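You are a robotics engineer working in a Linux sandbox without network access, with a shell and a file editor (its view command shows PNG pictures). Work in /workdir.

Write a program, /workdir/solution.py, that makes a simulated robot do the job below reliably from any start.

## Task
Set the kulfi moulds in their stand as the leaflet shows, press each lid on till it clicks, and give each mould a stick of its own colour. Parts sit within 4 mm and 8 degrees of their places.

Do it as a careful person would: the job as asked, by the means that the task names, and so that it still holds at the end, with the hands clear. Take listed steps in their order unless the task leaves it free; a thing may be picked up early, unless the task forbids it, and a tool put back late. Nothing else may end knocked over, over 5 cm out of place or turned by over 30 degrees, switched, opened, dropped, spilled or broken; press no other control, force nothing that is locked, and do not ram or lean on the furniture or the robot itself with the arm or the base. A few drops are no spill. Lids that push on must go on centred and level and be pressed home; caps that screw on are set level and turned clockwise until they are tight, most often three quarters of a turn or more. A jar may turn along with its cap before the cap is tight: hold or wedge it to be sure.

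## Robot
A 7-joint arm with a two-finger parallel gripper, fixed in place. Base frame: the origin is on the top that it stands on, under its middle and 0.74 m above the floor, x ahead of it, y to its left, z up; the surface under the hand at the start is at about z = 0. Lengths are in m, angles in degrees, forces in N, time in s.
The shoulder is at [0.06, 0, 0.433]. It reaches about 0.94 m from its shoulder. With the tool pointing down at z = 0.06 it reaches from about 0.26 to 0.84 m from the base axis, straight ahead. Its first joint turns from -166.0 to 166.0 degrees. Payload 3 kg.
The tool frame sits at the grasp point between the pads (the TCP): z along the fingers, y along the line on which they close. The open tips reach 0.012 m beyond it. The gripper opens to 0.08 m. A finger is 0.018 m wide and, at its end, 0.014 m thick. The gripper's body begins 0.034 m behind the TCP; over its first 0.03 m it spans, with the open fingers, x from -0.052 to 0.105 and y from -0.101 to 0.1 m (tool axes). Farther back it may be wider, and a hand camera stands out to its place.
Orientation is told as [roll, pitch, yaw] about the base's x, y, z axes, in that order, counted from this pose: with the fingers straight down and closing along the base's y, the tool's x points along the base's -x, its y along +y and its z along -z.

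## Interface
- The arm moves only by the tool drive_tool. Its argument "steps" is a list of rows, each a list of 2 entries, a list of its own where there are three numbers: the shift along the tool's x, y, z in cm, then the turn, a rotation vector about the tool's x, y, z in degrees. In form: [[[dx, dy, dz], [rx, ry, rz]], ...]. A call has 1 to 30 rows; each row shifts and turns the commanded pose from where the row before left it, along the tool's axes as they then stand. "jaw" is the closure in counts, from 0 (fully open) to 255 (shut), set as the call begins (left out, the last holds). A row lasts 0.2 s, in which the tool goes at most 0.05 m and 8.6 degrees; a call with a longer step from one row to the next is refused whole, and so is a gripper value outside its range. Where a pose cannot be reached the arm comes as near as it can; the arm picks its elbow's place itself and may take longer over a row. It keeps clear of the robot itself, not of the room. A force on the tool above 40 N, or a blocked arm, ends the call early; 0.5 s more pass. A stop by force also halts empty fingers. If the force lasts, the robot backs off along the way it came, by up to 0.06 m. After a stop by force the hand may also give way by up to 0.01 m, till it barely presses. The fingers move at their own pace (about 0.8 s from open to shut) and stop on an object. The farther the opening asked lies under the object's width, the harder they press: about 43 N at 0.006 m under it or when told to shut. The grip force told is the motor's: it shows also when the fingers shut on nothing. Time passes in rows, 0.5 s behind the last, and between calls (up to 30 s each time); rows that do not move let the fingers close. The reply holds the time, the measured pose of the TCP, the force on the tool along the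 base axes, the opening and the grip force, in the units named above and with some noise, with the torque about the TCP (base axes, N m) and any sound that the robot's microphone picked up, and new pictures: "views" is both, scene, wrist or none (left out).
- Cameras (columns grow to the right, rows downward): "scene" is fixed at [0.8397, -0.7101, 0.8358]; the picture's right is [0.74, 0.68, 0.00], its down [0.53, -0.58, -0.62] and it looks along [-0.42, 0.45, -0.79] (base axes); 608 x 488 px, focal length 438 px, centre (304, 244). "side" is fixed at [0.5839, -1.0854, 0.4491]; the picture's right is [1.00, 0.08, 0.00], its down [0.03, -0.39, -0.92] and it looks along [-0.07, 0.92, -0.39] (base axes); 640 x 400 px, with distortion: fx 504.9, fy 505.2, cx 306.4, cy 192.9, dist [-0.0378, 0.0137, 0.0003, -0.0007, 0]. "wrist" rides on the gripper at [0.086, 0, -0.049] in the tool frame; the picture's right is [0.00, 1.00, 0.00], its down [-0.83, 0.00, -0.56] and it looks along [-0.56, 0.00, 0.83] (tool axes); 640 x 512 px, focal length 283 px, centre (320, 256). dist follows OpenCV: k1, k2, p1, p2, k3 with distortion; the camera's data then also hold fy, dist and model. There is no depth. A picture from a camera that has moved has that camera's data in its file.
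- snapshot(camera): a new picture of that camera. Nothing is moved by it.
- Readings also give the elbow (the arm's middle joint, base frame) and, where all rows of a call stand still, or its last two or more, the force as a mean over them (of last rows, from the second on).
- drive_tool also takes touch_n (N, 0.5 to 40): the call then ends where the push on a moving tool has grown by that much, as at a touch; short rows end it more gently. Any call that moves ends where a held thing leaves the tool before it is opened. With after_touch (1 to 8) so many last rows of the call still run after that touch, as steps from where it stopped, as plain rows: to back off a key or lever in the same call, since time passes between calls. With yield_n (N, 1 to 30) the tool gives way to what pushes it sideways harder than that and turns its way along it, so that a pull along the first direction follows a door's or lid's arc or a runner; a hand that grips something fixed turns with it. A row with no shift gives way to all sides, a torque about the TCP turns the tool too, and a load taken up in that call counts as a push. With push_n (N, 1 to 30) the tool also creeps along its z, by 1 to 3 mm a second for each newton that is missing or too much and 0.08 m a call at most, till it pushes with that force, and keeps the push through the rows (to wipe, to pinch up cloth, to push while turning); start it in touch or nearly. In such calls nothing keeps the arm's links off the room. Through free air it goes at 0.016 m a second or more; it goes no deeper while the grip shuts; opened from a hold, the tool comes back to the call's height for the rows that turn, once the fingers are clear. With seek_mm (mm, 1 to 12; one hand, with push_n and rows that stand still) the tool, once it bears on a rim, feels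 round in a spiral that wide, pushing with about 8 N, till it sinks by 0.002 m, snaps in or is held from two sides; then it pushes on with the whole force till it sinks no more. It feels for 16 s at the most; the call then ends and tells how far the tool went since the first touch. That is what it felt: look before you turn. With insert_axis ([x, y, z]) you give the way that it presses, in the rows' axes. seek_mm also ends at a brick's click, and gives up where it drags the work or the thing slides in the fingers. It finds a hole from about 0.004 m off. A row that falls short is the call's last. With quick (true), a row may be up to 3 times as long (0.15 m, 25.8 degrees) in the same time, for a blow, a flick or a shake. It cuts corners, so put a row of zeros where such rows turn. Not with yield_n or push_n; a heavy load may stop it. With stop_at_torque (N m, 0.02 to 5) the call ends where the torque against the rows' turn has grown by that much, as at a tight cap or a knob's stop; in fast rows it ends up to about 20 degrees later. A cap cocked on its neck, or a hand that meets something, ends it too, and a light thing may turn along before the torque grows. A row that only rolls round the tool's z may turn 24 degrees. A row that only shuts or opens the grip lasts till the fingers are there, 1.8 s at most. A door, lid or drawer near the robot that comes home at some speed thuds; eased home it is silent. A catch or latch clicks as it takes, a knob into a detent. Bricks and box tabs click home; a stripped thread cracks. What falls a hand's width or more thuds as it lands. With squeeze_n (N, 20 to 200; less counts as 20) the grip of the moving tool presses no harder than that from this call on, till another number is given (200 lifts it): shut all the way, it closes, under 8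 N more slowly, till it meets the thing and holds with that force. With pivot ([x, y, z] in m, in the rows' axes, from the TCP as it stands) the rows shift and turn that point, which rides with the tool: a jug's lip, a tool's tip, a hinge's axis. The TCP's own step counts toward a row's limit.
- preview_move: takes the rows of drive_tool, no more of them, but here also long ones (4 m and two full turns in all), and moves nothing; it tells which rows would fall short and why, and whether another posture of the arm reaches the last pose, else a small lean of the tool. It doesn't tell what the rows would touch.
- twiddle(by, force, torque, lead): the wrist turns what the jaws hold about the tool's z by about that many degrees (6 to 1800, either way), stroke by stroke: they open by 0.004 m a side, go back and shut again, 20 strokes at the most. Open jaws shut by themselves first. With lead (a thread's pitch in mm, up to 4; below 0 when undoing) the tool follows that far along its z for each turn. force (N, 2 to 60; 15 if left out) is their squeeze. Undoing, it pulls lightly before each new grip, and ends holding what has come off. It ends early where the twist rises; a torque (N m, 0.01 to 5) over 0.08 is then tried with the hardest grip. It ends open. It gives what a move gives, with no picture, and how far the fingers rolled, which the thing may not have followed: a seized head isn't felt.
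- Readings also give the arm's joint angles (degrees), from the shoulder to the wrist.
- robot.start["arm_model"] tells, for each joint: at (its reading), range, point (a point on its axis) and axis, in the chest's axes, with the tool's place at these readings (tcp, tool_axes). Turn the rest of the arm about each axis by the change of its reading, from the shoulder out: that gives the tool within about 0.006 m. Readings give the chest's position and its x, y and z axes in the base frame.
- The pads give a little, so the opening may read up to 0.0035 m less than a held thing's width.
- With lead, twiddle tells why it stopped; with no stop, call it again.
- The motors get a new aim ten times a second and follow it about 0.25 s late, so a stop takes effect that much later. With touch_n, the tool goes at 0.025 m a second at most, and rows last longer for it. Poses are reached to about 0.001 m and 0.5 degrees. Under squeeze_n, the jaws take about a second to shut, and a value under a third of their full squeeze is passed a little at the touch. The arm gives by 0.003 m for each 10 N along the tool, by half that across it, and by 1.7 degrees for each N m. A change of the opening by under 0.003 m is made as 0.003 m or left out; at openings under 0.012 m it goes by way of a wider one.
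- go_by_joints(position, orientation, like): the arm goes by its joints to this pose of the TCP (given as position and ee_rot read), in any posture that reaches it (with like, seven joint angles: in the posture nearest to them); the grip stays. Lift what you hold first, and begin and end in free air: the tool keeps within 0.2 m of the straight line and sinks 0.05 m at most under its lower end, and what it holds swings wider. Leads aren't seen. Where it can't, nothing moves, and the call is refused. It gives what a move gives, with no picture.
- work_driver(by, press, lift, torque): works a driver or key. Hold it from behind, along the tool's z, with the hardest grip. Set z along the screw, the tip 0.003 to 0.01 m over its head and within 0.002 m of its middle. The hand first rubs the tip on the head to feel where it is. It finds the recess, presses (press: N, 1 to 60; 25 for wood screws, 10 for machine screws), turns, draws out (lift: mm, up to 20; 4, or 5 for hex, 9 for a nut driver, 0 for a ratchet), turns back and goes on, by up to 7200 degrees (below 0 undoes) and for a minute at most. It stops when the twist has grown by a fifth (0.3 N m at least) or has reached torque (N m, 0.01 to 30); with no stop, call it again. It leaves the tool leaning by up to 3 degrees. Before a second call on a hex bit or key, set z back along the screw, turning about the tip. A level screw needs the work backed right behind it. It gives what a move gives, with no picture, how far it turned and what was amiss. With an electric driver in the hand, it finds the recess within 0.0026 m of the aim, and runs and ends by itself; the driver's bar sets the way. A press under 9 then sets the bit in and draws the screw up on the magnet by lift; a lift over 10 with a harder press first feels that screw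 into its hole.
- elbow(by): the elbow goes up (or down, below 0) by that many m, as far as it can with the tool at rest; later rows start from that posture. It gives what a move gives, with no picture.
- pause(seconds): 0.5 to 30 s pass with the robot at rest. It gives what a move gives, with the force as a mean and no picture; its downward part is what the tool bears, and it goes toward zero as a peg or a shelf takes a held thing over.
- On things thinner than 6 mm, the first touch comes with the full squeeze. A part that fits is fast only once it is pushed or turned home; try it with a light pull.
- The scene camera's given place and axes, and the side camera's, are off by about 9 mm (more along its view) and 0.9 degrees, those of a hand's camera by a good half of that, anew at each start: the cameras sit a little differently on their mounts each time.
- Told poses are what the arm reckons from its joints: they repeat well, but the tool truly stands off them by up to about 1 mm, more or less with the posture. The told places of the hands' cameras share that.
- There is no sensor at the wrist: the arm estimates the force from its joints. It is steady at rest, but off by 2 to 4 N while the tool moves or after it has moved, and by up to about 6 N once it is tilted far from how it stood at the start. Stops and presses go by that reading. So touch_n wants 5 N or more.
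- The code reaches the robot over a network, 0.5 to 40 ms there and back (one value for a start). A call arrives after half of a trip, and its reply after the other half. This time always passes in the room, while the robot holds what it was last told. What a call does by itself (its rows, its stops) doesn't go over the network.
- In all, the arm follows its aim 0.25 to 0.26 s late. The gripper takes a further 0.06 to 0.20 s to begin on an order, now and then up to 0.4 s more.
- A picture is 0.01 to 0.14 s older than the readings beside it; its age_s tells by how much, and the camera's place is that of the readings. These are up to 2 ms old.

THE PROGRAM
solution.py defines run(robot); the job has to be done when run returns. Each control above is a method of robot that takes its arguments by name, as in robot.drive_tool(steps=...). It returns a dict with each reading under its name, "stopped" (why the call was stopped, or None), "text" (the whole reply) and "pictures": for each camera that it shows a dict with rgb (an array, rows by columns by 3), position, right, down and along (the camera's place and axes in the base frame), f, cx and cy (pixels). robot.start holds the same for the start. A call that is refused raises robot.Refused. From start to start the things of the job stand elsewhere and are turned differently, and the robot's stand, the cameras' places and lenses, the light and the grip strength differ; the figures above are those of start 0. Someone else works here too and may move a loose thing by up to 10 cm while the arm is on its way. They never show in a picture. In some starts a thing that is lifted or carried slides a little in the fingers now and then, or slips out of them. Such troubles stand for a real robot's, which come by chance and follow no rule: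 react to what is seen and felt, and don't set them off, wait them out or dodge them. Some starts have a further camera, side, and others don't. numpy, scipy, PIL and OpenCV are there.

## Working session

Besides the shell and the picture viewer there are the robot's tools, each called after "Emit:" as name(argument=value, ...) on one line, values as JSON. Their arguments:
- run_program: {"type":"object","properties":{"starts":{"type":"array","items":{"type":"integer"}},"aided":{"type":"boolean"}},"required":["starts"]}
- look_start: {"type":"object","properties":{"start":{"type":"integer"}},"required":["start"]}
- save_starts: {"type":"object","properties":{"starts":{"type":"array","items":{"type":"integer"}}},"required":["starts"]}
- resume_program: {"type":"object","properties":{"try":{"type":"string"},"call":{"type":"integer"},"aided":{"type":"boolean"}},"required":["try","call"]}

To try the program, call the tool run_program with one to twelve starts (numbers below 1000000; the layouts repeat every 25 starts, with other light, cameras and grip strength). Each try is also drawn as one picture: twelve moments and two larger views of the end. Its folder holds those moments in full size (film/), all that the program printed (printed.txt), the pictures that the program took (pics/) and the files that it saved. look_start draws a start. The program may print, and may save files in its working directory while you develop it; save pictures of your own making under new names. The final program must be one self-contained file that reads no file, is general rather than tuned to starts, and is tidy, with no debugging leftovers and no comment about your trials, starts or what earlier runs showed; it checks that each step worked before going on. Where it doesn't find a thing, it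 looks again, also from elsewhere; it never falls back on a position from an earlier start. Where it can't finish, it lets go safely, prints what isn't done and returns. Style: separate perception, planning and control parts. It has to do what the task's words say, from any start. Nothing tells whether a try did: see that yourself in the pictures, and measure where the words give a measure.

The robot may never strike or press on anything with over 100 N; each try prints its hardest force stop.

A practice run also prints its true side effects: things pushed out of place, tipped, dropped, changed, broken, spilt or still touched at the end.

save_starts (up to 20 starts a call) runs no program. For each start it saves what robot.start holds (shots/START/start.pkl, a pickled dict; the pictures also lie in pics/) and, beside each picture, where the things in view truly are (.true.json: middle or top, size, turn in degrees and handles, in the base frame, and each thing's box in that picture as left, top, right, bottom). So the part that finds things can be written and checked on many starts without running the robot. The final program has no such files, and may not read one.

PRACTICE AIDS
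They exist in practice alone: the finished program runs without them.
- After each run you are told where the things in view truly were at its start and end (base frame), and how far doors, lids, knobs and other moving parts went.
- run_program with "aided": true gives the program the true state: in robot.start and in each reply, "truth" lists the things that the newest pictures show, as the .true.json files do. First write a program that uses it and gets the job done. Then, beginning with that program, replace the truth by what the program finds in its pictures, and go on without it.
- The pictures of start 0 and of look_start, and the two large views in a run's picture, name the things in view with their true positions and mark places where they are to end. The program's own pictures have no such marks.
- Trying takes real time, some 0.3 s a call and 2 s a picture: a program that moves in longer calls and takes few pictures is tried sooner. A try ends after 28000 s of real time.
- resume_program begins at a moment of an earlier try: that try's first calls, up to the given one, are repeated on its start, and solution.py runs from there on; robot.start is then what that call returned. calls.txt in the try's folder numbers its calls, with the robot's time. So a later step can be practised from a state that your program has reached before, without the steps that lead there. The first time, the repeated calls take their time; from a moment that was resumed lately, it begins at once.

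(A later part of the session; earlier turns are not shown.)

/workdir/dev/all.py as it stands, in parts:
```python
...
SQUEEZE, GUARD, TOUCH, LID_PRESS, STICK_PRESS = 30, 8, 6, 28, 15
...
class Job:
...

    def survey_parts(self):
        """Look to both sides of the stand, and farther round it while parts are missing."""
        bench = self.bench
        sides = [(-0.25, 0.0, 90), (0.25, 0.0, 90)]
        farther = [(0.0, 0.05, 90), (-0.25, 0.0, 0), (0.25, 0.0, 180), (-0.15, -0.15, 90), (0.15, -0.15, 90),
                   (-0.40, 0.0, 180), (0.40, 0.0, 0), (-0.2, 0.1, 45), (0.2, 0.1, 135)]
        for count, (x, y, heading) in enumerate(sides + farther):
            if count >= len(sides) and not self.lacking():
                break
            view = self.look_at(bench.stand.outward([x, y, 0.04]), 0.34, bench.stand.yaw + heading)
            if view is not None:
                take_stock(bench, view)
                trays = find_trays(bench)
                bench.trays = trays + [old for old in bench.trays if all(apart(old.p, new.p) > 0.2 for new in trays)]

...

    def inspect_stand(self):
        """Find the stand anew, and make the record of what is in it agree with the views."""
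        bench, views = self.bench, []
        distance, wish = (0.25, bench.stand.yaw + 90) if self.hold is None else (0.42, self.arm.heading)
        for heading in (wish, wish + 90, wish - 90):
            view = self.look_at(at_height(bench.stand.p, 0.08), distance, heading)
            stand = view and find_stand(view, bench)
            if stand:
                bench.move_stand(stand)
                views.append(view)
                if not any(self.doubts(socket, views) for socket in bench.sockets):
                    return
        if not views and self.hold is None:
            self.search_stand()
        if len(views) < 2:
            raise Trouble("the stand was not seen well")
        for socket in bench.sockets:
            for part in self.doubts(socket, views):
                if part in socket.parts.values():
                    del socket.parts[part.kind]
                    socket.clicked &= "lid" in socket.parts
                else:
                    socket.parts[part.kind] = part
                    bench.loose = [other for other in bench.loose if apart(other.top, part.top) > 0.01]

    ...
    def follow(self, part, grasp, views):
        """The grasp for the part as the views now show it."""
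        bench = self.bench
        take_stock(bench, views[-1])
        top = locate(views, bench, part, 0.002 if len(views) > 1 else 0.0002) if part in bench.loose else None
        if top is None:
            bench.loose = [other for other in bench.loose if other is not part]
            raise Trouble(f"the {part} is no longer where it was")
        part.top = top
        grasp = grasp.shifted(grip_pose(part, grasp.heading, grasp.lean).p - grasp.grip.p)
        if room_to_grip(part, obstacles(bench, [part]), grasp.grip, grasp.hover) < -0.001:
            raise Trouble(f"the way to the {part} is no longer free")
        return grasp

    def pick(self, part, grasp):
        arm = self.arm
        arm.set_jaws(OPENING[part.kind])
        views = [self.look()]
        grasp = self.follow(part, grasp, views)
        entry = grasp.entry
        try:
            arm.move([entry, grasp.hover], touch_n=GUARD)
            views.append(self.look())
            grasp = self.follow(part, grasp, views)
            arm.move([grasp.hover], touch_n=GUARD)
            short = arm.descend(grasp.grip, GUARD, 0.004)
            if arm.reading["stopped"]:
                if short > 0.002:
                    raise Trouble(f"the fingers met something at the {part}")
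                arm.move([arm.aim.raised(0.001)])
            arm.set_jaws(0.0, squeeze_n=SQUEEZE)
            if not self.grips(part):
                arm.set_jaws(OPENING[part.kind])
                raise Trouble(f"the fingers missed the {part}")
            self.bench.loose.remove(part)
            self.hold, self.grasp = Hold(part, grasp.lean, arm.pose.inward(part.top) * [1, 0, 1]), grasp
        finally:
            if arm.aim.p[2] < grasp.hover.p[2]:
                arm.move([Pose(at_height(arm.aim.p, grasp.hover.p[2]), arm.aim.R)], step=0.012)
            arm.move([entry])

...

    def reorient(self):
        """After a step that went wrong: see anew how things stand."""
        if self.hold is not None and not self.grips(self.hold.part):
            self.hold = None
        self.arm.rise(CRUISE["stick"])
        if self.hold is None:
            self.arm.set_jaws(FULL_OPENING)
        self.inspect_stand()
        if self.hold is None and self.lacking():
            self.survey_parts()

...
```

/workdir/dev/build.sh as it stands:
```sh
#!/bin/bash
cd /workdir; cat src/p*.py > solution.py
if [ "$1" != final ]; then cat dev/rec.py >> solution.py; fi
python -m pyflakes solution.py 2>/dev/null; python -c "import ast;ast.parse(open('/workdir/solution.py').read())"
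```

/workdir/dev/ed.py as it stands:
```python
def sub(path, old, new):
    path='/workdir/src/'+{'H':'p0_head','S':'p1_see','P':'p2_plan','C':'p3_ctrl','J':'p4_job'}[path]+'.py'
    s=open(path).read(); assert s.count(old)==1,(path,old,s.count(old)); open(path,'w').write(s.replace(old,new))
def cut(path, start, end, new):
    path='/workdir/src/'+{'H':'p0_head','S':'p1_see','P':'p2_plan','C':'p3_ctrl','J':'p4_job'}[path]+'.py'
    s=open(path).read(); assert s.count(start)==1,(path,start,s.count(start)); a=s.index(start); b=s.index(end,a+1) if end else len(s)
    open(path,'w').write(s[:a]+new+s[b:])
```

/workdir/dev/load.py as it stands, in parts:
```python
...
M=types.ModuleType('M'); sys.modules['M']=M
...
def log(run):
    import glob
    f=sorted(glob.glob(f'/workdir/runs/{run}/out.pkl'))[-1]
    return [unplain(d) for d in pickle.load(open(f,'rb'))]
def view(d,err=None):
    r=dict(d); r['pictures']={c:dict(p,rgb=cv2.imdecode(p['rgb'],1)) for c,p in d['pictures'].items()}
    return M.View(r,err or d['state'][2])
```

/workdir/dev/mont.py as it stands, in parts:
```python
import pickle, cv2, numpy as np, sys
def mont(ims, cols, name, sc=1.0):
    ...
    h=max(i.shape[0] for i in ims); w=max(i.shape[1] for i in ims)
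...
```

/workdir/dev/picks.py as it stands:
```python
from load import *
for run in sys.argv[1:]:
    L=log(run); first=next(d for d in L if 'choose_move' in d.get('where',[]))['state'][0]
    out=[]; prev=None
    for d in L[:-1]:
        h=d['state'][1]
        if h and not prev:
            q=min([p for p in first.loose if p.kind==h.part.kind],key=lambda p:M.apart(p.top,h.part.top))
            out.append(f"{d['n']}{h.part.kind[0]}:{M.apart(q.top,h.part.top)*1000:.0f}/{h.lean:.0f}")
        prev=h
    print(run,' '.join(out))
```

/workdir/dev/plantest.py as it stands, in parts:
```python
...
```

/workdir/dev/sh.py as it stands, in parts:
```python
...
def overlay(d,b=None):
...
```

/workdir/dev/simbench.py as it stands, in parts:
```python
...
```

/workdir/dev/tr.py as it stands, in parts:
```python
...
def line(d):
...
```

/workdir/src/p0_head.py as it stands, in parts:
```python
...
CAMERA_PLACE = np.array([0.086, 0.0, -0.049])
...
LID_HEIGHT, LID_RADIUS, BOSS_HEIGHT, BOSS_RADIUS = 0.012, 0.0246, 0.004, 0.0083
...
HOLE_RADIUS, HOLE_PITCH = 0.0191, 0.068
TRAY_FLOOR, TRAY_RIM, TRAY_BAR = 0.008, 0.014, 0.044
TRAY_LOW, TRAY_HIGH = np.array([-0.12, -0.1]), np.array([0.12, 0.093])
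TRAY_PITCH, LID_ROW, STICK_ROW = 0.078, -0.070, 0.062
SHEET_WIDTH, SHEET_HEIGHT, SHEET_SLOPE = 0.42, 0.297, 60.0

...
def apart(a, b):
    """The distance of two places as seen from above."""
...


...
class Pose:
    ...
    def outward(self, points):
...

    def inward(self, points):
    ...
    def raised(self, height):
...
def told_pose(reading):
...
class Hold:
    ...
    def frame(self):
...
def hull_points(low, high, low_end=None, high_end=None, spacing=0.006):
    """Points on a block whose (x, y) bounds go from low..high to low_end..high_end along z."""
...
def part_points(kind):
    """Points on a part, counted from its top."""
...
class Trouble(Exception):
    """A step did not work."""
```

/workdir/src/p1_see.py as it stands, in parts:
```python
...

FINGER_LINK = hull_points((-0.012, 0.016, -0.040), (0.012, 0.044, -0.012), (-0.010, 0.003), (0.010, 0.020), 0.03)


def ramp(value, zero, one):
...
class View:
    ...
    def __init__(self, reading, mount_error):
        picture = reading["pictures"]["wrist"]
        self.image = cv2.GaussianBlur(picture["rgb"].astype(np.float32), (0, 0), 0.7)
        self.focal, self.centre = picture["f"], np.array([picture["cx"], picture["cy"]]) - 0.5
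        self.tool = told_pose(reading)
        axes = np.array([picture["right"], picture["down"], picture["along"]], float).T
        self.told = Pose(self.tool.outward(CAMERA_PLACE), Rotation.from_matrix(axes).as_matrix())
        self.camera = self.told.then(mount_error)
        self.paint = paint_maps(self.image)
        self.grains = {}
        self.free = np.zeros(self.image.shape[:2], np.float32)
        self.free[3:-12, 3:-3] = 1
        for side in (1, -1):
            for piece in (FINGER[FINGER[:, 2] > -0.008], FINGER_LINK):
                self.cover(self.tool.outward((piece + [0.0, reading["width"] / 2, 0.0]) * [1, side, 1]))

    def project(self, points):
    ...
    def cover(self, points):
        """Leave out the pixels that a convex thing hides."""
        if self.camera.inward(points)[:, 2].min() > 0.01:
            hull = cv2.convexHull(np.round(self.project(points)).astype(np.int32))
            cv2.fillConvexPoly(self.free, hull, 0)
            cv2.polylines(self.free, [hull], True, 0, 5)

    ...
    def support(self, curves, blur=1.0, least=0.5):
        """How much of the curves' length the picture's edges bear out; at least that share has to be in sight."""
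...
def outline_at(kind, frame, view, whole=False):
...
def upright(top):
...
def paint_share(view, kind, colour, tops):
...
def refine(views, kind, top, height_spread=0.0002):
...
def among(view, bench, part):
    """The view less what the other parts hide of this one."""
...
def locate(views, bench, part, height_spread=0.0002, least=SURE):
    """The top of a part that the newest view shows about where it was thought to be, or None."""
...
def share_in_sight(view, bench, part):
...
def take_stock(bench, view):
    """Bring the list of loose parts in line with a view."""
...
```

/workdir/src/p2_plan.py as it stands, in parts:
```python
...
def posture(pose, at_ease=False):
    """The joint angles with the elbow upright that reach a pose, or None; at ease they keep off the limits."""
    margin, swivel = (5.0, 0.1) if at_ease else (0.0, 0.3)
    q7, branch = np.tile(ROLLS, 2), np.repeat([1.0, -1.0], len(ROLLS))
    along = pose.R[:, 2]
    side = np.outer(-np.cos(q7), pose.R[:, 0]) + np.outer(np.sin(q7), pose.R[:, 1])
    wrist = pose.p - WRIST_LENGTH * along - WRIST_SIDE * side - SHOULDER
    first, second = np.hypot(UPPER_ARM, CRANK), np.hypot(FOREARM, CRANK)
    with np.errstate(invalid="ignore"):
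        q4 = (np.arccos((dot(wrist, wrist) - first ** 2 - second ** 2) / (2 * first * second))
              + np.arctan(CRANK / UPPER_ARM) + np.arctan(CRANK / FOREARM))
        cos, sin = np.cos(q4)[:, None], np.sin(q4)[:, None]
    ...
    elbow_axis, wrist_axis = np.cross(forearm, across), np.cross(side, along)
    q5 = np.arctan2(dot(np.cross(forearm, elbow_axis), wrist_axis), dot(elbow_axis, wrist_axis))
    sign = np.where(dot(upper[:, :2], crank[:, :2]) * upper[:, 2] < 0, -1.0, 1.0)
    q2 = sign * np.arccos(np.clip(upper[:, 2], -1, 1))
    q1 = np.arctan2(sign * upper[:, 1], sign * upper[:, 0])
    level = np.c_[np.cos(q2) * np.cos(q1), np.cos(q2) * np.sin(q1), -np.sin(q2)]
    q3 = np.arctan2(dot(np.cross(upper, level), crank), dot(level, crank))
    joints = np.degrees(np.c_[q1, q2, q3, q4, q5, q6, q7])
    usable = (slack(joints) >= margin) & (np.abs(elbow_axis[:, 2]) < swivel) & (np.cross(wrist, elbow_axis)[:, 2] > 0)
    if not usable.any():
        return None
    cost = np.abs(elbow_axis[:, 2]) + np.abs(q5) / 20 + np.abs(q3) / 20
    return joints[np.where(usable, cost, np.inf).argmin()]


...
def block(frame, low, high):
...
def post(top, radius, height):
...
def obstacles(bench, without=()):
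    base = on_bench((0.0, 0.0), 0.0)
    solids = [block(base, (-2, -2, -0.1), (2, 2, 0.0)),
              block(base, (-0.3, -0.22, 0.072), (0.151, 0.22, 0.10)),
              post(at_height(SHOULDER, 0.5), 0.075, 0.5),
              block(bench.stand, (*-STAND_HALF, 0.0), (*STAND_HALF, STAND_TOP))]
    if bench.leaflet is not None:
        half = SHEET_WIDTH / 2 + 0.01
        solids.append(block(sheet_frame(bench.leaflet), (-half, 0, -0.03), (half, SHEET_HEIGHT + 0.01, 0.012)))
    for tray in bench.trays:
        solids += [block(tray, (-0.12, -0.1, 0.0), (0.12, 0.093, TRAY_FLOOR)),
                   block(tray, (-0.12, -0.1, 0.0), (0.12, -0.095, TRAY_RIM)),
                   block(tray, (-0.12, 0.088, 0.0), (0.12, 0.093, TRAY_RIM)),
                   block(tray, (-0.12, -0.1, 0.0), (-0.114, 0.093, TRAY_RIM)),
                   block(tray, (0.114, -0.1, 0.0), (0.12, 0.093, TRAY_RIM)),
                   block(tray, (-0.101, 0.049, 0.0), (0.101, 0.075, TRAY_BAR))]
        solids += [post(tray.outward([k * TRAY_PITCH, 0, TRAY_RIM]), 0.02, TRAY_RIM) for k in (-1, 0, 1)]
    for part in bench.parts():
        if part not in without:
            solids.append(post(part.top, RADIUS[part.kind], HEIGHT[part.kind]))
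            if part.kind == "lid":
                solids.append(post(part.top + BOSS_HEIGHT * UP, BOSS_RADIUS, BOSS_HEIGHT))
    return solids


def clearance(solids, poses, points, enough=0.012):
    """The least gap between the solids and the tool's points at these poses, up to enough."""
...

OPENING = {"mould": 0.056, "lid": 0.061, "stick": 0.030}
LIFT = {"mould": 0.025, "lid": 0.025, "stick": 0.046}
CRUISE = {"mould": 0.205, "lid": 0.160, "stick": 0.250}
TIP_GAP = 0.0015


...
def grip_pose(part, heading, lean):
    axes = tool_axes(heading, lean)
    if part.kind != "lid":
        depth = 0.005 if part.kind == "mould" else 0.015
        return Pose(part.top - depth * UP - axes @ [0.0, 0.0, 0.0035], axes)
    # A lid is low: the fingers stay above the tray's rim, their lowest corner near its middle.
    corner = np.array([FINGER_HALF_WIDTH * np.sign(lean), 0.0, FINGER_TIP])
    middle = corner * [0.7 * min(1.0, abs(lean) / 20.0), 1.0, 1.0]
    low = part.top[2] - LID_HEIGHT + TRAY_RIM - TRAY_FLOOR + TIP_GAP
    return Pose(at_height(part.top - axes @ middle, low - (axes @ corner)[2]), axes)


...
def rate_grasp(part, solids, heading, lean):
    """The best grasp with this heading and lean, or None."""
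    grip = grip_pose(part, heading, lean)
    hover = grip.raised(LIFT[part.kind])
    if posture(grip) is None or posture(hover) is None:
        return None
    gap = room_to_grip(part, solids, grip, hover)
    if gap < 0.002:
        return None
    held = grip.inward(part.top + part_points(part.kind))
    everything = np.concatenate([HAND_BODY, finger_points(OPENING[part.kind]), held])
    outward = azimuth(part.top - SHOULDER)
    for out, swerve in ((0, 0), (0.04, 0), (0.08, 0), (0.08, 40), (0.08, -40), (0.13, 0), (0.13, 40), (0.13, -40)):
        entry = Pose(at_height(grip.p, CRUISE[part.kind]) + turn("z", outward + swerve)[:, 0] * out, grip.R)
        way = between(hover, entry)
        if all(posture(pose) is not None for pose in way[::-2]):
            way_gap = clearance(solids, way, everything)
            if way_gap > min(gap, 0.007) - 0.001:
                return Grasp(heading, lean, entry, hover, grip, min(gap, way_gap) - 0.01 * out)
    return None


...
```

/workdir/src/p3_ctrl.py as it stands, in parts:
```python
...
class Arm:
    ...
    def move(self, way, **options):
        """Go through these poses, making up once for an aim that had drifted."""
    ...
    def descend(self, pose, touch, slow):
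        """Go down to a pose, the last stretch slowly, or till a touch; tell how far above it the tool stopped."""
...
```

```bash
cd /workdir/dev
cat > ev.py <<'E'
from load import *
from tr import line
import re
L=log(sys.argv[1]); k=int(sys.argv[2]) if len(sys.argv)>2 else 4; mx=int(sys.argv[3]) if len(sys.argv)>3 else 3
idx=[i for i,d in enumerate(L[:-1]) if 'reorient' in d['where'] and not any(w in L[i-1]['where'] for w in('reorient','inspect_stand','survey_parts'))]
idx=[i for i in idx if i and L[i-1]['where'][-4:-1]!=['x']][:mx]
for i in idx:
    for d in L[max(0,i-k):i]: print(re.sub(r"the force on the tool changed.*got|'mean force.*?\]'|<module>/|'stops so far.*?N'|; the commanded pose is now the measured one","",line(d))[:230])
    print('--')
E
python ev.py 013_start17 6; python ev.py 013_start14 3 1
```

```text
136 pick 1 {'touch_n': 8} [0.2838, -0.0434, 0.106] [-0.2, -12.2, 139.3] F[-1.0, -1.6, 2.2] w0.0559 
137 pick/descend 8 {'touch_n': 8} [0.2847, -0.0437, 0.0987] [0.5, -12.2, 139.2] F[-1.3, -0.4, 1.0] w0.0559 ['out of reach, approached as far as the arm can: row 3 (row 3: joint 3, 7 at its end (1 is at the shoulder); short by 0.00
138 pick/set_jaws 1 {'jaw': 255, 'squeeze_n': 30} [0.2847, -0.0436, 0.0985] [0.5, -12.2, 139.2] F[-1.3, -0.4, 0.9] w0.0 []
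139 pick/set_jaws 1 {'jaw': 77} [0.2846, -0.0437, 0.0992] [0.5, -12.2, 139.2] F[-0.1, -0.4, 0.4] w0.0555 []
140 pick 1  [0.2851, -0.0439, 0.1063] [0.5, -12.2, 139.2] F[-1.6, -1.2, 0.2] w0.0555 
141 pick 4  [0.3246, -0.0503, 0.2046] [0.4, -12.5, 139.1] F[-0.5, -0.8, -0.9] w0.0555 
--
156 pick 1 {'touch_n': 8} [0.2838, -0.0441, 0.1064] [0.0, -11.9, 139.0] F[0.5, -0.2, 0.2] w0.056 
157 pick/descend 8 {'touch_n': 8} [0.2842, -0.0435, 0.0989] [0.3, -12.3, 139.0] F[-1.4, -1.2, 0.5] w0.056 ['out of reach, approached as far as the arm can: row 3 (row 3: joint 3, 7 at its end (1 is at the shoulder); short by 0.005
158 pick/set_jaws 1 {'jaw': 255, 'squeeze_n': 30} [0.2841, -0.0436, 0.0993] [0.4, -12.3, 138.9] F[-0.3, -0.4, 1.0] w0.0 []
159 pick/set_jaws 1 {'jaw': 77} [0.2841, -0.0436, 0.0992] [0.4, -12.3, 138.9] F[-0.1, -0.4, 1.1] w0.0557 []
160 pick 1  [0.2842, -0.0434, 0.1072] [0.3, -12.3, 138.9] F[-0.1, -1.3, 0.6] w0.0557 
161 pick 4  [0.3242, -0.0511, 0.2059] [0.3, -12.1, 138.9] F[-1.3, 0.2, -0.3] w0.0557 
--
273 pick/descend 8 {'touch_n': 8} [0.6709, 0.4321, 0.0281] [0.1, -0.2, 55.2] F[0.3, 1.2, 2.4] w0.061 
274 pick/set_jaws 1 {'jaw': 255, 'squeeze_n': 30} [0.6709, 0.4321, 0.0281] [0.1, -0.2, 55.2] F[0.1, 1.3, 2.5] w0.0479 []
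275 pick 3  [0.671, 0.4321, 0.053] [0.1, -0.2, 55.2] F[0.3, -2.0, -0.1] w0.0479  H[-0.1 -0.   7.6]/0.0
276 pick 4  [0.6707, 0.4323, 0.16] [0.1, -0.1, 55.2] F[-1.5, -2.0, 0.4] w0.0479  H[-0.1 -0.   7.6]/0.0
277 place/carry_over/can_drive 2    F w  H[-0.1 -0.   7.6]/0.0
278 place/carry_over 13  [0.5562, 0.2883, 0.1604] [0.1, -0.2, 68.6] F[-1.0, -0.4, 0.4] w0.0163 ['heard: thud', 'stopped in row 6: the held thing left the tool'] H[-0.1 -0.   7.6]/0.0
--
301 pick 5 {'touch_n': 8} [0.1745, 0.1079, 0.0547] [0.0, 27.9, -6.5] F[-0.6, -0.7, -0.3] w0.0609 
302 pick/look 1 {'views': 'wrist'} [0.1744, 0.1079, 0.0548] [0.0, 27.9, -6.5] F[-0.7, -0.7, -0.4] w0.0609 []
303 pick 4  [0.2312, 0.1627, 0.1603] [-0.1, 27.8, -6.5] F[0.1, 0.1, -0.9] w0.0609 
--
```

```bash
cd /workdir/dev && cat > t13.py <<'E'
from load import *
from sh import overlay
from tr import line
L=log('013_start14'); L2=log('013_start17')
print([ (d['n'],d['joint angles']) for d in L2[:-1] if d['n'] in (131,132,134,137)])
for d in L2[:-1]:
    if 'the hardest at' in d.get('text','') : print(line(d)[:400]); break
ds=[d for d in L[:-1] if d['n'] in(300,302)]+[d for d in L2[:-1] if d['n']>278 and d.get('pictures')][:4]
mont([overlay(d) for d in ds],3,'/workdir/view/a.png',.8)
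d=ds[1]; b=d['state'][0]; v=view(d); p=min(b.loose,key=lambda p:M.apart(p.top,v.tool.p)); va=M.among(v,b,p); t=M.refine([va],'lid',p.top)
print(p.top,t,va.support(M.outline_at('lid',M.upright(t),va),1.5,.35),M.paint_share(va,'lid','white',t),M.share_in_sight(v,b,p))
E
python t13.py; python picks.py 013_start17
```

```text
013_start17 47m:3/0 70m:2/0 93m:0/0 116m:2/0 179m:3/-8 202m:3/-4 225l:2/0 250l:3/0 275l:1/0 304l:20/0 329l:2/-4 358l:1/12 403l:2/32 428s:2/0 452s:2/0 476s:5/0 500s:5/0 524s:2/0 548s:1/0Traceback (most recent call last):
  File "/workdir/dev/t13.py", line 5, in <module>
    print([ (d['n'],d['joint angles']) for d in L2[:-1] if d['n'] in (131,132,134,137)])
                    ~^^^^^^^^^^^^^^^^
KeyError: 'joint angles'
```

View /workdir/view/a.png

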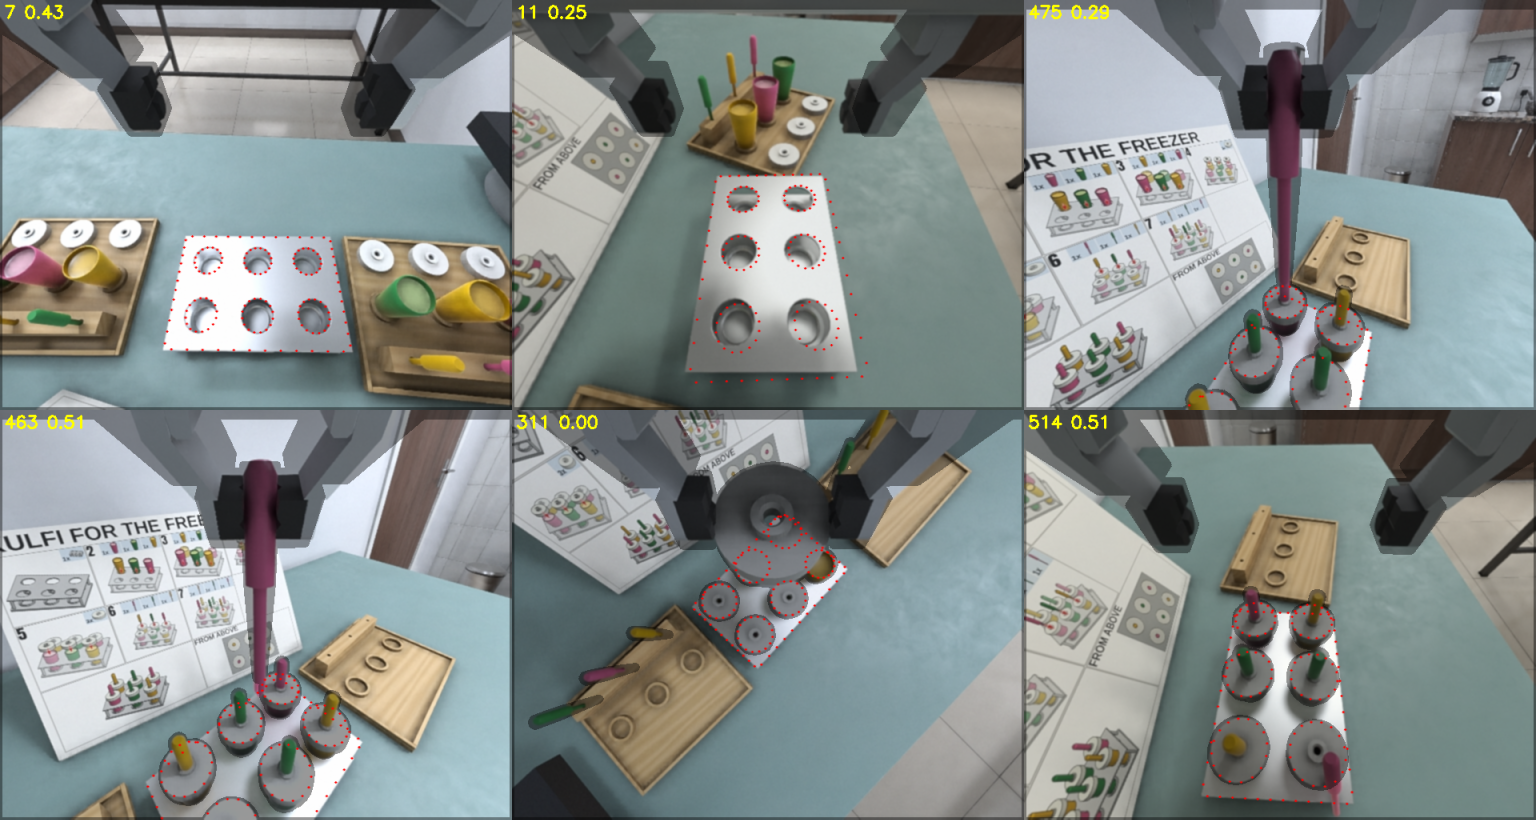

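```bash
cd /workdir/dev && sed -i "s/d\['joint angles'\]/d.get('joint angles')/; s/(131,132,134,137)/(128,129,130,131,132,134,137)/" t13.py && python t13.py
```

```text
[(128, [7.5, -29.8, 22.0, 164.5, 15.0, 44.2, 39.0]), (129, [-9.1, -29.5, -4.7, 163.8, 4.0, 56.6, -154.7]), (130, [-5.6, -12.5, -7.5, 173.1, 7.8, 30.2, -159.1]), (131, None), (132, [-5.6, -12.6, -7.4, 173.1, 7.7, 30.2, -159.0]), (134, [-149.4, -18.3, 154.3, 167.1, 74.6, 17.3, -209.0]), (137, [-159.4, -19.3, 163.8, 166.2, 73.1, 14.2, -208.2])]
402 <module>/pick/set_jaws 1 {'jaw': 255, 'squeeze_n': 30} [0.1821, -0.0614, 0.0322] [-0.3, -32.0, -177.1] F[0.8, 0.7, 1.5] w0.0445 ['mean force: [0.43, 1.24, 5.28]', 'stops so far: 1, the hardest at 47 N', 'stopped in row 1: the force on the tool passed its limit at 47 N (the readings are from after the stop); the commanded pose is now the measured one']
[0.1738 0.1077 0.0196] [0.1743 0.1078 0.0196] -0.006980873583154989 0.0 1.0
```

View /workdir/view/a.png

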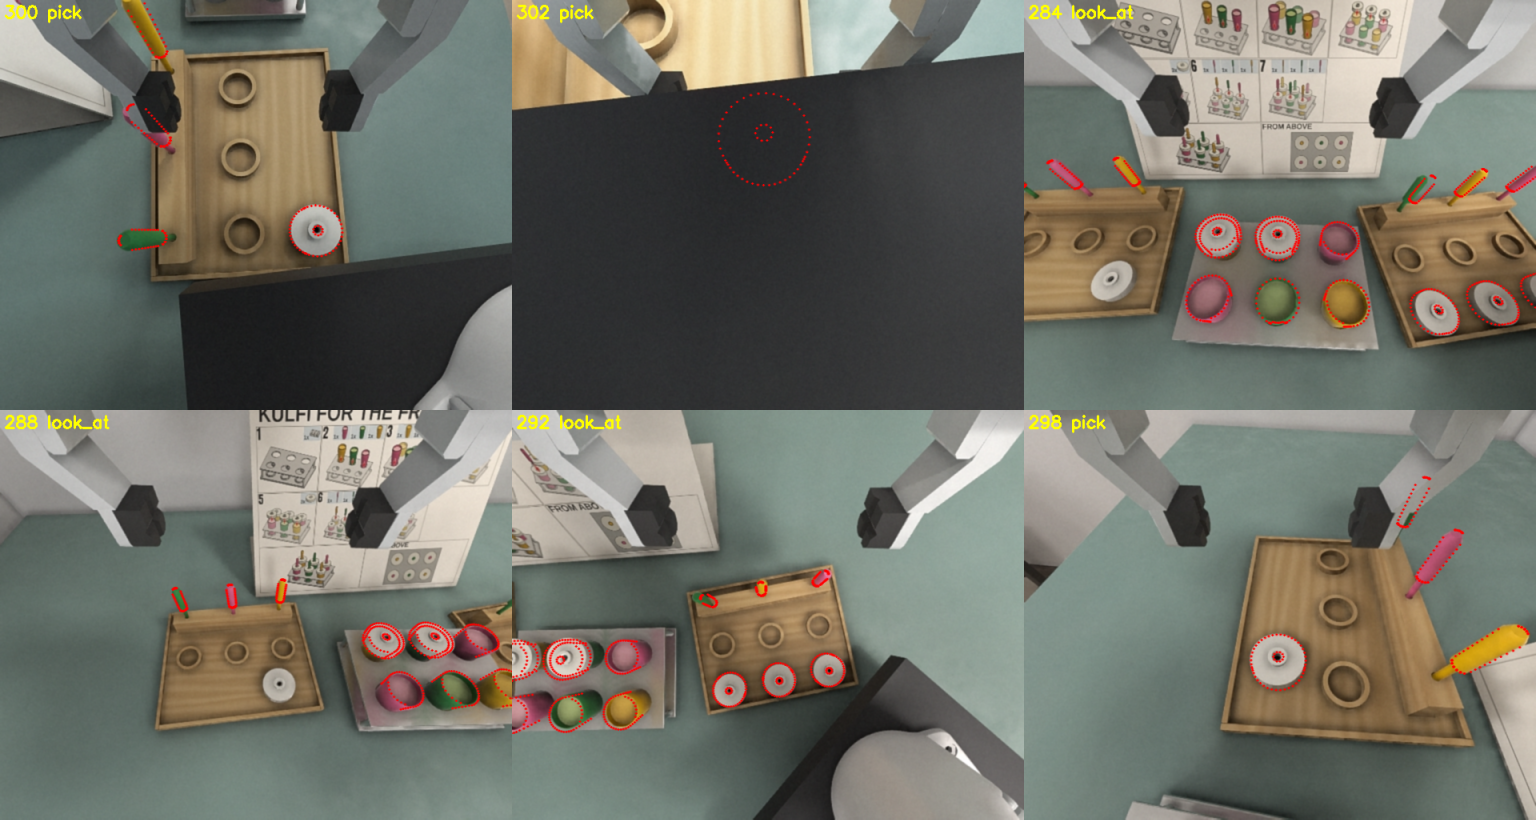

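```bash
cd /workdir/dev && cat > t14.py <<'E'
from load import *
R=[]
for run in sys.argv[1:]:
    L=log(run)
    for i,d in enumerate(L[:-2]):
        if d['args'].get('jaw')==255 and 'pick' in d['where']:
            h=L[i+1]['state'][1]
            if h and h.part.kind=='lid':
                p=M.told_pose(L[i-1]); c=p.outward([[.009,0,.012],[-.009,0,.012]])[:,2].min()
                k=next((e['state'][1] for e in L[i+1:] if 'seat_lid' in e.get('where',[])),h)
                R.append((round(h.lean),run[2:],d['width'],d['force'][2],round(c*1000,1),round(h.part.top[2]*1000,1),round((d['position'][2]-L[i-1]['position'][2])*1000,1),np.round(h.frame.inward(k.top)[[0,2]]*1000,1).tolist()))
for r in sorted(R):
    if abs(r[0])>4 or r[2]<.0475: print(r)
print(np.percentile([r[2] for r in R if abs(r[0])<=4],[0,50,100]))
E
python t14.py 011_start0 011_start3 012_start3 012_start13 013_start13 013_start14 013_start19 013_start17
```

```text
(-28, '1_start3', 0.0462, 0.6, np.float64(15.2), np.float64(20.4), -0.1, [0.0, 0.0])
(-28, '2_start3', 0.0462, 2.1, np.float64(15.5), np.float64(20.1), -0.1, [-1.3, -0.3])
(-4, '3_start17', 0.0467, 1.2, np.float64(16.1), np.float64(20.3), -0.1, [-0.5, 0.3])
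(0, '1_start3', 0.0468, 0.6, np.float64(15.8), np.float64(20.6), 0.0, [0.9, -0.1])
(0, '2_start3', 0.0468, 3.9, np.float64(15.1), np.float64(20.0), 1.2, [-3.5, -0.2])
(0, '3_start19', 0.0466, -0.6, np.float64(16.2), np.float64(20.2), -0.2, [-2.4, 0.5])
(0, '3_start19', 0.0466, 0.8, np.float64(15.8), np.float64(20.4), 0.1, [0.3, 0.2])
(12, '1_start0', 0.0466, -0.5, np.float64(15.4), np.float64(20.0), -0.1, [-0.2, -0.3])
(12, '3_start17', 0.0477, 0.8, np.float64(16.1), np.float64(20.8), 0.0, [0.1, -0.1])
(20, '2_start13', 0.0463, 2.5, np.float64(15.4), np.float64(19.9), 0.4, [2.7, 0.2])
(20, '2_start13', 0.0472, 0.8, np.float64(16.1), np.float64(20.4), 0.0, [-0.3, -0.1])
(20, '3_start13', 0.0442, 1.1, np.float64(16.7), np.float64(20.7), 0.5, [3.5, -0.3])
(20, '3_start13', 0.0463, -0.9, np.float64(15.1), np.float64(20.0), 0.4, [3.1, 0.1])
(20, '3_start14', 0.0469, 0.6, np.float64(16.0), np.float64(20.5), 0.1, [1.7, 0.1])
(24, '1_start0', 0.044, 3.1, np.float64(16.2), np.float64(20.0), 0.6, [4.0, -0.8])
(24, '3_start19', 0.044, -0.8, np.float64(16.9), np.float64(20.5), 0.1, [5.2, -0.0])
(32, '1_start3', 0.0442, 1.3, np.float64(17.2), np.float64(20.8), -0.1, [7.7, -0.6])
(32, '2_start3', 0.0476, 1.6, np.float64(15.5), np.float64(20.1), 0.0, [-2.9, -0.1])
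(32, '3_start17', 0.0445, 1.5, np.float64(17.0), np.float64(21.0), 0.3, [5.3, 0.1])
[0.0466 0.0477 0.0481]
```

```bash
cd /workdir/dev && cat > t15.py <<'E'
from load import *
L=log('013_start13'); ims=[]
for n in (4,):
    d=next(d for d in L if d.get('n')==n); raw=cv2.imdecode(d['pictures']['wrist']['rgb'],1); v=view(d,next(d for d in L if d.get('n')==40)['state'][2])
    for side in (1,):
        c=v.project(v.tool.outward([0,side*.042,0])); x,y=int(c[0]),int(c[1])
        im=cv2.resize(raw[y-60:y+60,x-60:x+60],None,fx=5,fy=5,interpolation=cv2.INTER_CUBIC); im=(255*(im/255.)**.5).astype(np.uint8)
        ims.append(im.copy())
        for px in (-.009,0,.009):
            for pz in (-.009,0,.009,.012):
                p=(v.project(v.tool.outward([px,side*d['width']/2,pz]))-[x-60,y-60]+.5)*5-.5; cv2.circle(im,tuple(map(int,p)),3,(255,0,0) if px>0 else (0,0,255),-1)
        ims.append(im)
mont([np.ascontiguousarray(i[::-1,::-1]) for i in ims],2,'/workdir/view/a.png',1)
E
python t15.py
```

```text
(no output)
```

View /workdir/view/a.png

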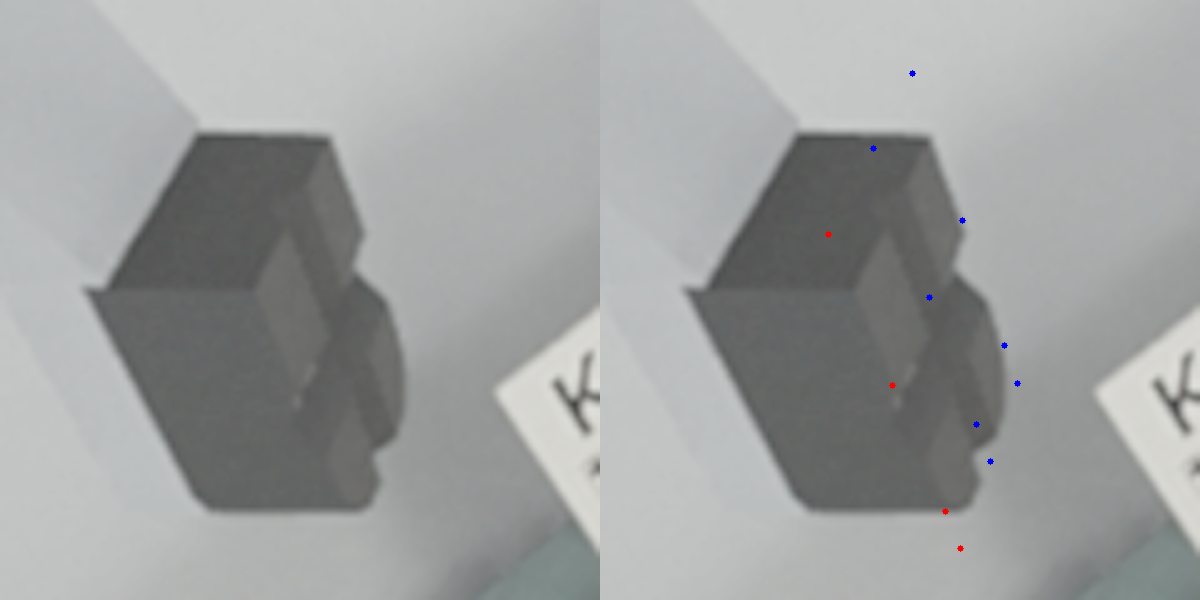

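```bash
cd /workdir/dev && python - <<'E'
from ed import *
sub('H','SHEET_WIDTH, SHEET_HEIGHT','PLATE_LOW, PLATE_HIGH = (-0.3, -0.22, 0.072), (0.151, 0.22, 0.10)\nSHEET_WIDTH, SHEET_HEIGHT')
sub('S','''(0.010, 0.020), 0.03)
''','''(0.010, 0.020), 0.03)
PLATE = hull_points(PLATE_LOW, PLATE_HIGH, spacing=0.01)
''')
sub('S','''        for side in (1, -1):
            for piece''','''        self.cover(PLATE)
        for side in (1, -1):
            for piece''')
sub('S','''        if self.camera.inward(points)[:, 2].min() > 0.01:
            hull''','''        points = points[self.camera.inward(points)[:, 2] > 0.005]
        if len(points):
            hull''')
sub('P','''block(base, (-0.3, -0.22, 0.072), (0.151, 0.22, 0.10))''','''block(base, PLATE_LOW, PLATE_HIGH)''')
cut('P','        solids += [block(tray, (-0.12, -0.1, 0.0), (0.12, 0.093, TRAY_FLOOR)),','        solids += [post(tray','''        (left, front), (right, back) = TRAY_LOW, TRAY_HIGH
        solids += [block(tray, (left, front, 0.0), (right, back, TRAY_FLOOR)),
                   block(tray, (left, front, 0.0), (right, front + TRAY_WALL, TRAY_RIM)),
                   block(tray, (left, back - TRAY_WALL, 0.0), (right, back, TRAY_RIM)),
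                   block(tray, (left, front, 0.0), (left + TRAY_WALL, back, TRAY_RIM)),
                   block(tray, (right - TRAY_WALL, front, 0.0), (right, back, TRAY_RIM)),
                   block(tray, (-0.101, STICK_ROW - 0.013, 0.0), (0.101, STICK_ROW + 0.013, TRAY_BAR))]
''')
sub('H','TRAY_FLOOR, TRAY_RIM, TRAY_BAR = 0.008, 0.014, 0.044','TRAY_FLOOR, TRAY_RIM, TRAY_BAR, TRAY_WALL = 0.008, 0.014, 0.044, 0.0055')
sub('P','"lid": 0.061,','"lid": 0.056,')
sub('P','TIP_GAP = 0.0015\n','LID_GRIP_DEPTH = 0.0075\n')
sub('P','''    # A lid is low: the fingers stay above the tray's rim, their lowest corner near its middle.
''','''    # A lid is low: the fingers' lowest corner goes to its middle, and may come to rest on the tray's rim.
''')
sub('P','corner * [0.7 * min','corner * [0.85 * min')
sub('P','''    low = part.top[2] - LID_HEIGHT + TRAY_RIM - TRAY_FLOOR + TIP_GAP
''','''    low = part.top[2] - LID_GRIP_DEPTH
''')
sub('P','''    margin, swivel = (5.0, 0.1) if at_ease else (0.0, 0.3)
''','''    margin = 5.0 if at_ease else 0.0
''')
sub('P','< swivel)','< 0.1)')
sub('P','''    held = grip.inward(part.top + part_points(part.kind))
''','''    sight_line = np.linspace(CAMERA_PLACE, hover.inward(part.top), 20)
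    blind = clearance([block(upright(np.zeros(3)), PLATE_LOW, PLATE_HIGH)], [hover], sight_line) < 0.003
    held = grip.inward(part.top + part_points(part.kind))
''')
sub('P','min(gap, way_gap) - 0.01 * out)','min(gap, way_gap) - 0.01 * out - 0.004 * blind)')
sub('J','''        take_stock(bench, views[-1])
        top = locate(''','''        take_stock(bench, views[-1])
        if len(views) > 1 and part in bench.loose and share_in_sight(views[-1], bench, part) < 0.4:
            return grasp
        top = locate(''')
sub('J','''            short = arm.descend(grasp.grip, GUARD, 0.004)
            if arm.reading["stopped"]:
                if short > 0.002:
                    raise Trouble(f"the fingers met something at the {part}")
                arm.move([arm.aim.raised(0.001)])
''','''            if arm.descend(grasp.grip, TOUCH, 0.007) > 0.0035:
                raise Trouble(f"the fingers did not get down to the {part}")
            if arm.reading["stopped"]:
                arm.move([arm.aim.raised(0.0005)])
''')
E
./build.sh; (python plantest.py 0 1 2 3 4 5 6 7 8 9 10 11 12 > /tmp/a.txt & python plantest.py 13 14 15 16 17 18 19 20 21 22 23 24 > /tmp/b.txt; wait); cat /tmp/a.txt /tmp/b.txt
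```

```text
 0 m0.20:20/-16/11 m0.85:0/24/10 l0.83:10/24/12 l0.17:180/20/10 s0.24:80/-12/10 s0.86:20/28/12 6s
 1 m0.24:0/-8/11 m0.83:-10/16/10 l0.82:0/20/12 l0.19:30/-12/11 s0.85:20/20/12 6s
 2 m0.25:0/-4/10 m0.83:0/20/11 l0.82:10/16/12 l0.20:210/28/10 s0.85:20/24/12 6s
 3 m0.23:100/12/10 m0.85:10/24/9 l0.24:20/-4/12 l0.85:170/-36/10 l0.18:150/28/9 s0.87:10/28/12 7s
 4 m0.27:70/4/11 m0.21:-60/-24/7 m0.84:-10/20/11 l0.23:20/-4/11 l0.81:20/16/12 l0.16:-30/-32/11 s0.26:20/-4/11 s0.81:10/4/12 s0.87:10/32/12 7s
 5 m0.23:150/8/10 m0.82:-10/12/9 l0.81:20/12/12 l0.22:10/-4/11 l0.17:40/-20/10 s0.83:20/16/12 6s
 6 m0.25:0/-4/11 m0.83:-10/16/9 l0.82:20/20/12 l0.20:10/-12/11 s0.85:0/20/12 6s
 7 m0.27:70/4/11 m0.21:190/12/9 m0.84:40/24/12 l0.23:20/-4/11 l0.81:20/16/12 l0.16:190/20/10 s0.26:30/-4/11 s0.80:20/4/12 s0.86:10/28/12 7s
 8 m0.23:-20/-8/6 m0.84:20/20/8 l0.23:20/-4/11 l0.84:160/-32/11 l0.17:-50/-36/11 s0.85:20/20/12 7s
 9 m0.26:0/-4/11 m0.84:0/24/10 l0.83:10/24/12 l0.21:140/8/10 s0.86:0/24/12 6s
10 m0.25:0/-4/11 m0.84:0/16/10 l0.82:0/16/12 l0.20:30/-28/9 s0.86:0/24/12 6s
11 m0.25:20/-4/11 m0.84:0/20/9 l0.23:20/-4/11 l0.82:20/20/12 l0.18:-30/-16/11 s0.86:20/24/12 6s
12 m0.23:-20/-8/4 m0.82:10/12/8 l0.80:20/12/12 l0.22:10/-4/11 l0.17:-50/-28/4 s0.84:20/20/12 8s
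13 m0.25:-110/4/10 m0.19:210/20/9 m0.85:-10/24/9 l0.22:-10/-4/11 l0.83:20/24/12 l0.15:200/24/9 s0.24:20/-16/12 s0.80:20/4/12 s0.87:10/36/12 7s
14 m0.26:-120/4/10 m0.21:110/28/9 m0.85:0/20/12 l0.22:20/-4/10 l0.83:20/24/12 l0.16:-50/-32/6 s0.80:20/4/12 s0.87:10/32/12 7s
15 m0.24:10/-8/4 m0.82:0/12/10 l0.25:0/-4/11 l0.80:20/12/12 l0.19:40/-40/10 s0.85:0/20/12 7s
16 m0.26:210/4/10 m0.81:10/8/9 m0.22:-30/-12/2 l0.80:20/8/12 l0.21:120/8/10 l0.16:-50/-32/5 s0.83:20/12/12 8s
17 m0.23:150/16/10 m0.20:30/-12/9 l0.22:20/-4/11 l0.17:190/20/10 l0.14:20/-36/10 s0.27:30/-4/11 8s
18 m0.22:150/8/9 m0.85:0/24/11 l0.24:20/-4/12 l0.83:20/28/12 l0.17:160/20/10 s0.79:20/4/12 s0.87:20/32/12 6s
19 m0.27:-120/4/10 m0.22:110/12/4 m0.84:10/24/11 l0.22:10/-4/11 l0.83:0/28/12 l0.16:-40/-28/4 s0.84:20/20/12 7s
20 m0.23:-30/-8/5 m0.82:10/12/9 l0.81:20/12/12 l0.22:10/-4/11 l0.17:-50/-44/10 s0.84:0/16/12 7s
21 m0.24:100/12/9 m0.84:0/24/10 l0.25:20/-4/12 l0.83:20/24/12 l0.19:-30/-32/11 s0.86:0/24/12 7s
22 m0.27:210/4/10 m0.22:100/16/6 m0.83:20/16/9 l0.22:20/-8/11 l0.83:20/24/12 l0.16:-50/-28/4 s0.84:20/16/12 8s
23 m0.25:20/-4/5 m0.83:0/16/9 l0.24:-120/4/10 l0.81:10/12/12 l0.19:50/-32/7 s0.86:0/24/12 7s
24 m0.23:100/12/6 m0.84:0/20/10 l0.23:10/-4/11 l0.82:20/20/12 l0.17:-50/-28/4 s0.86:20/24/12 7s
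```

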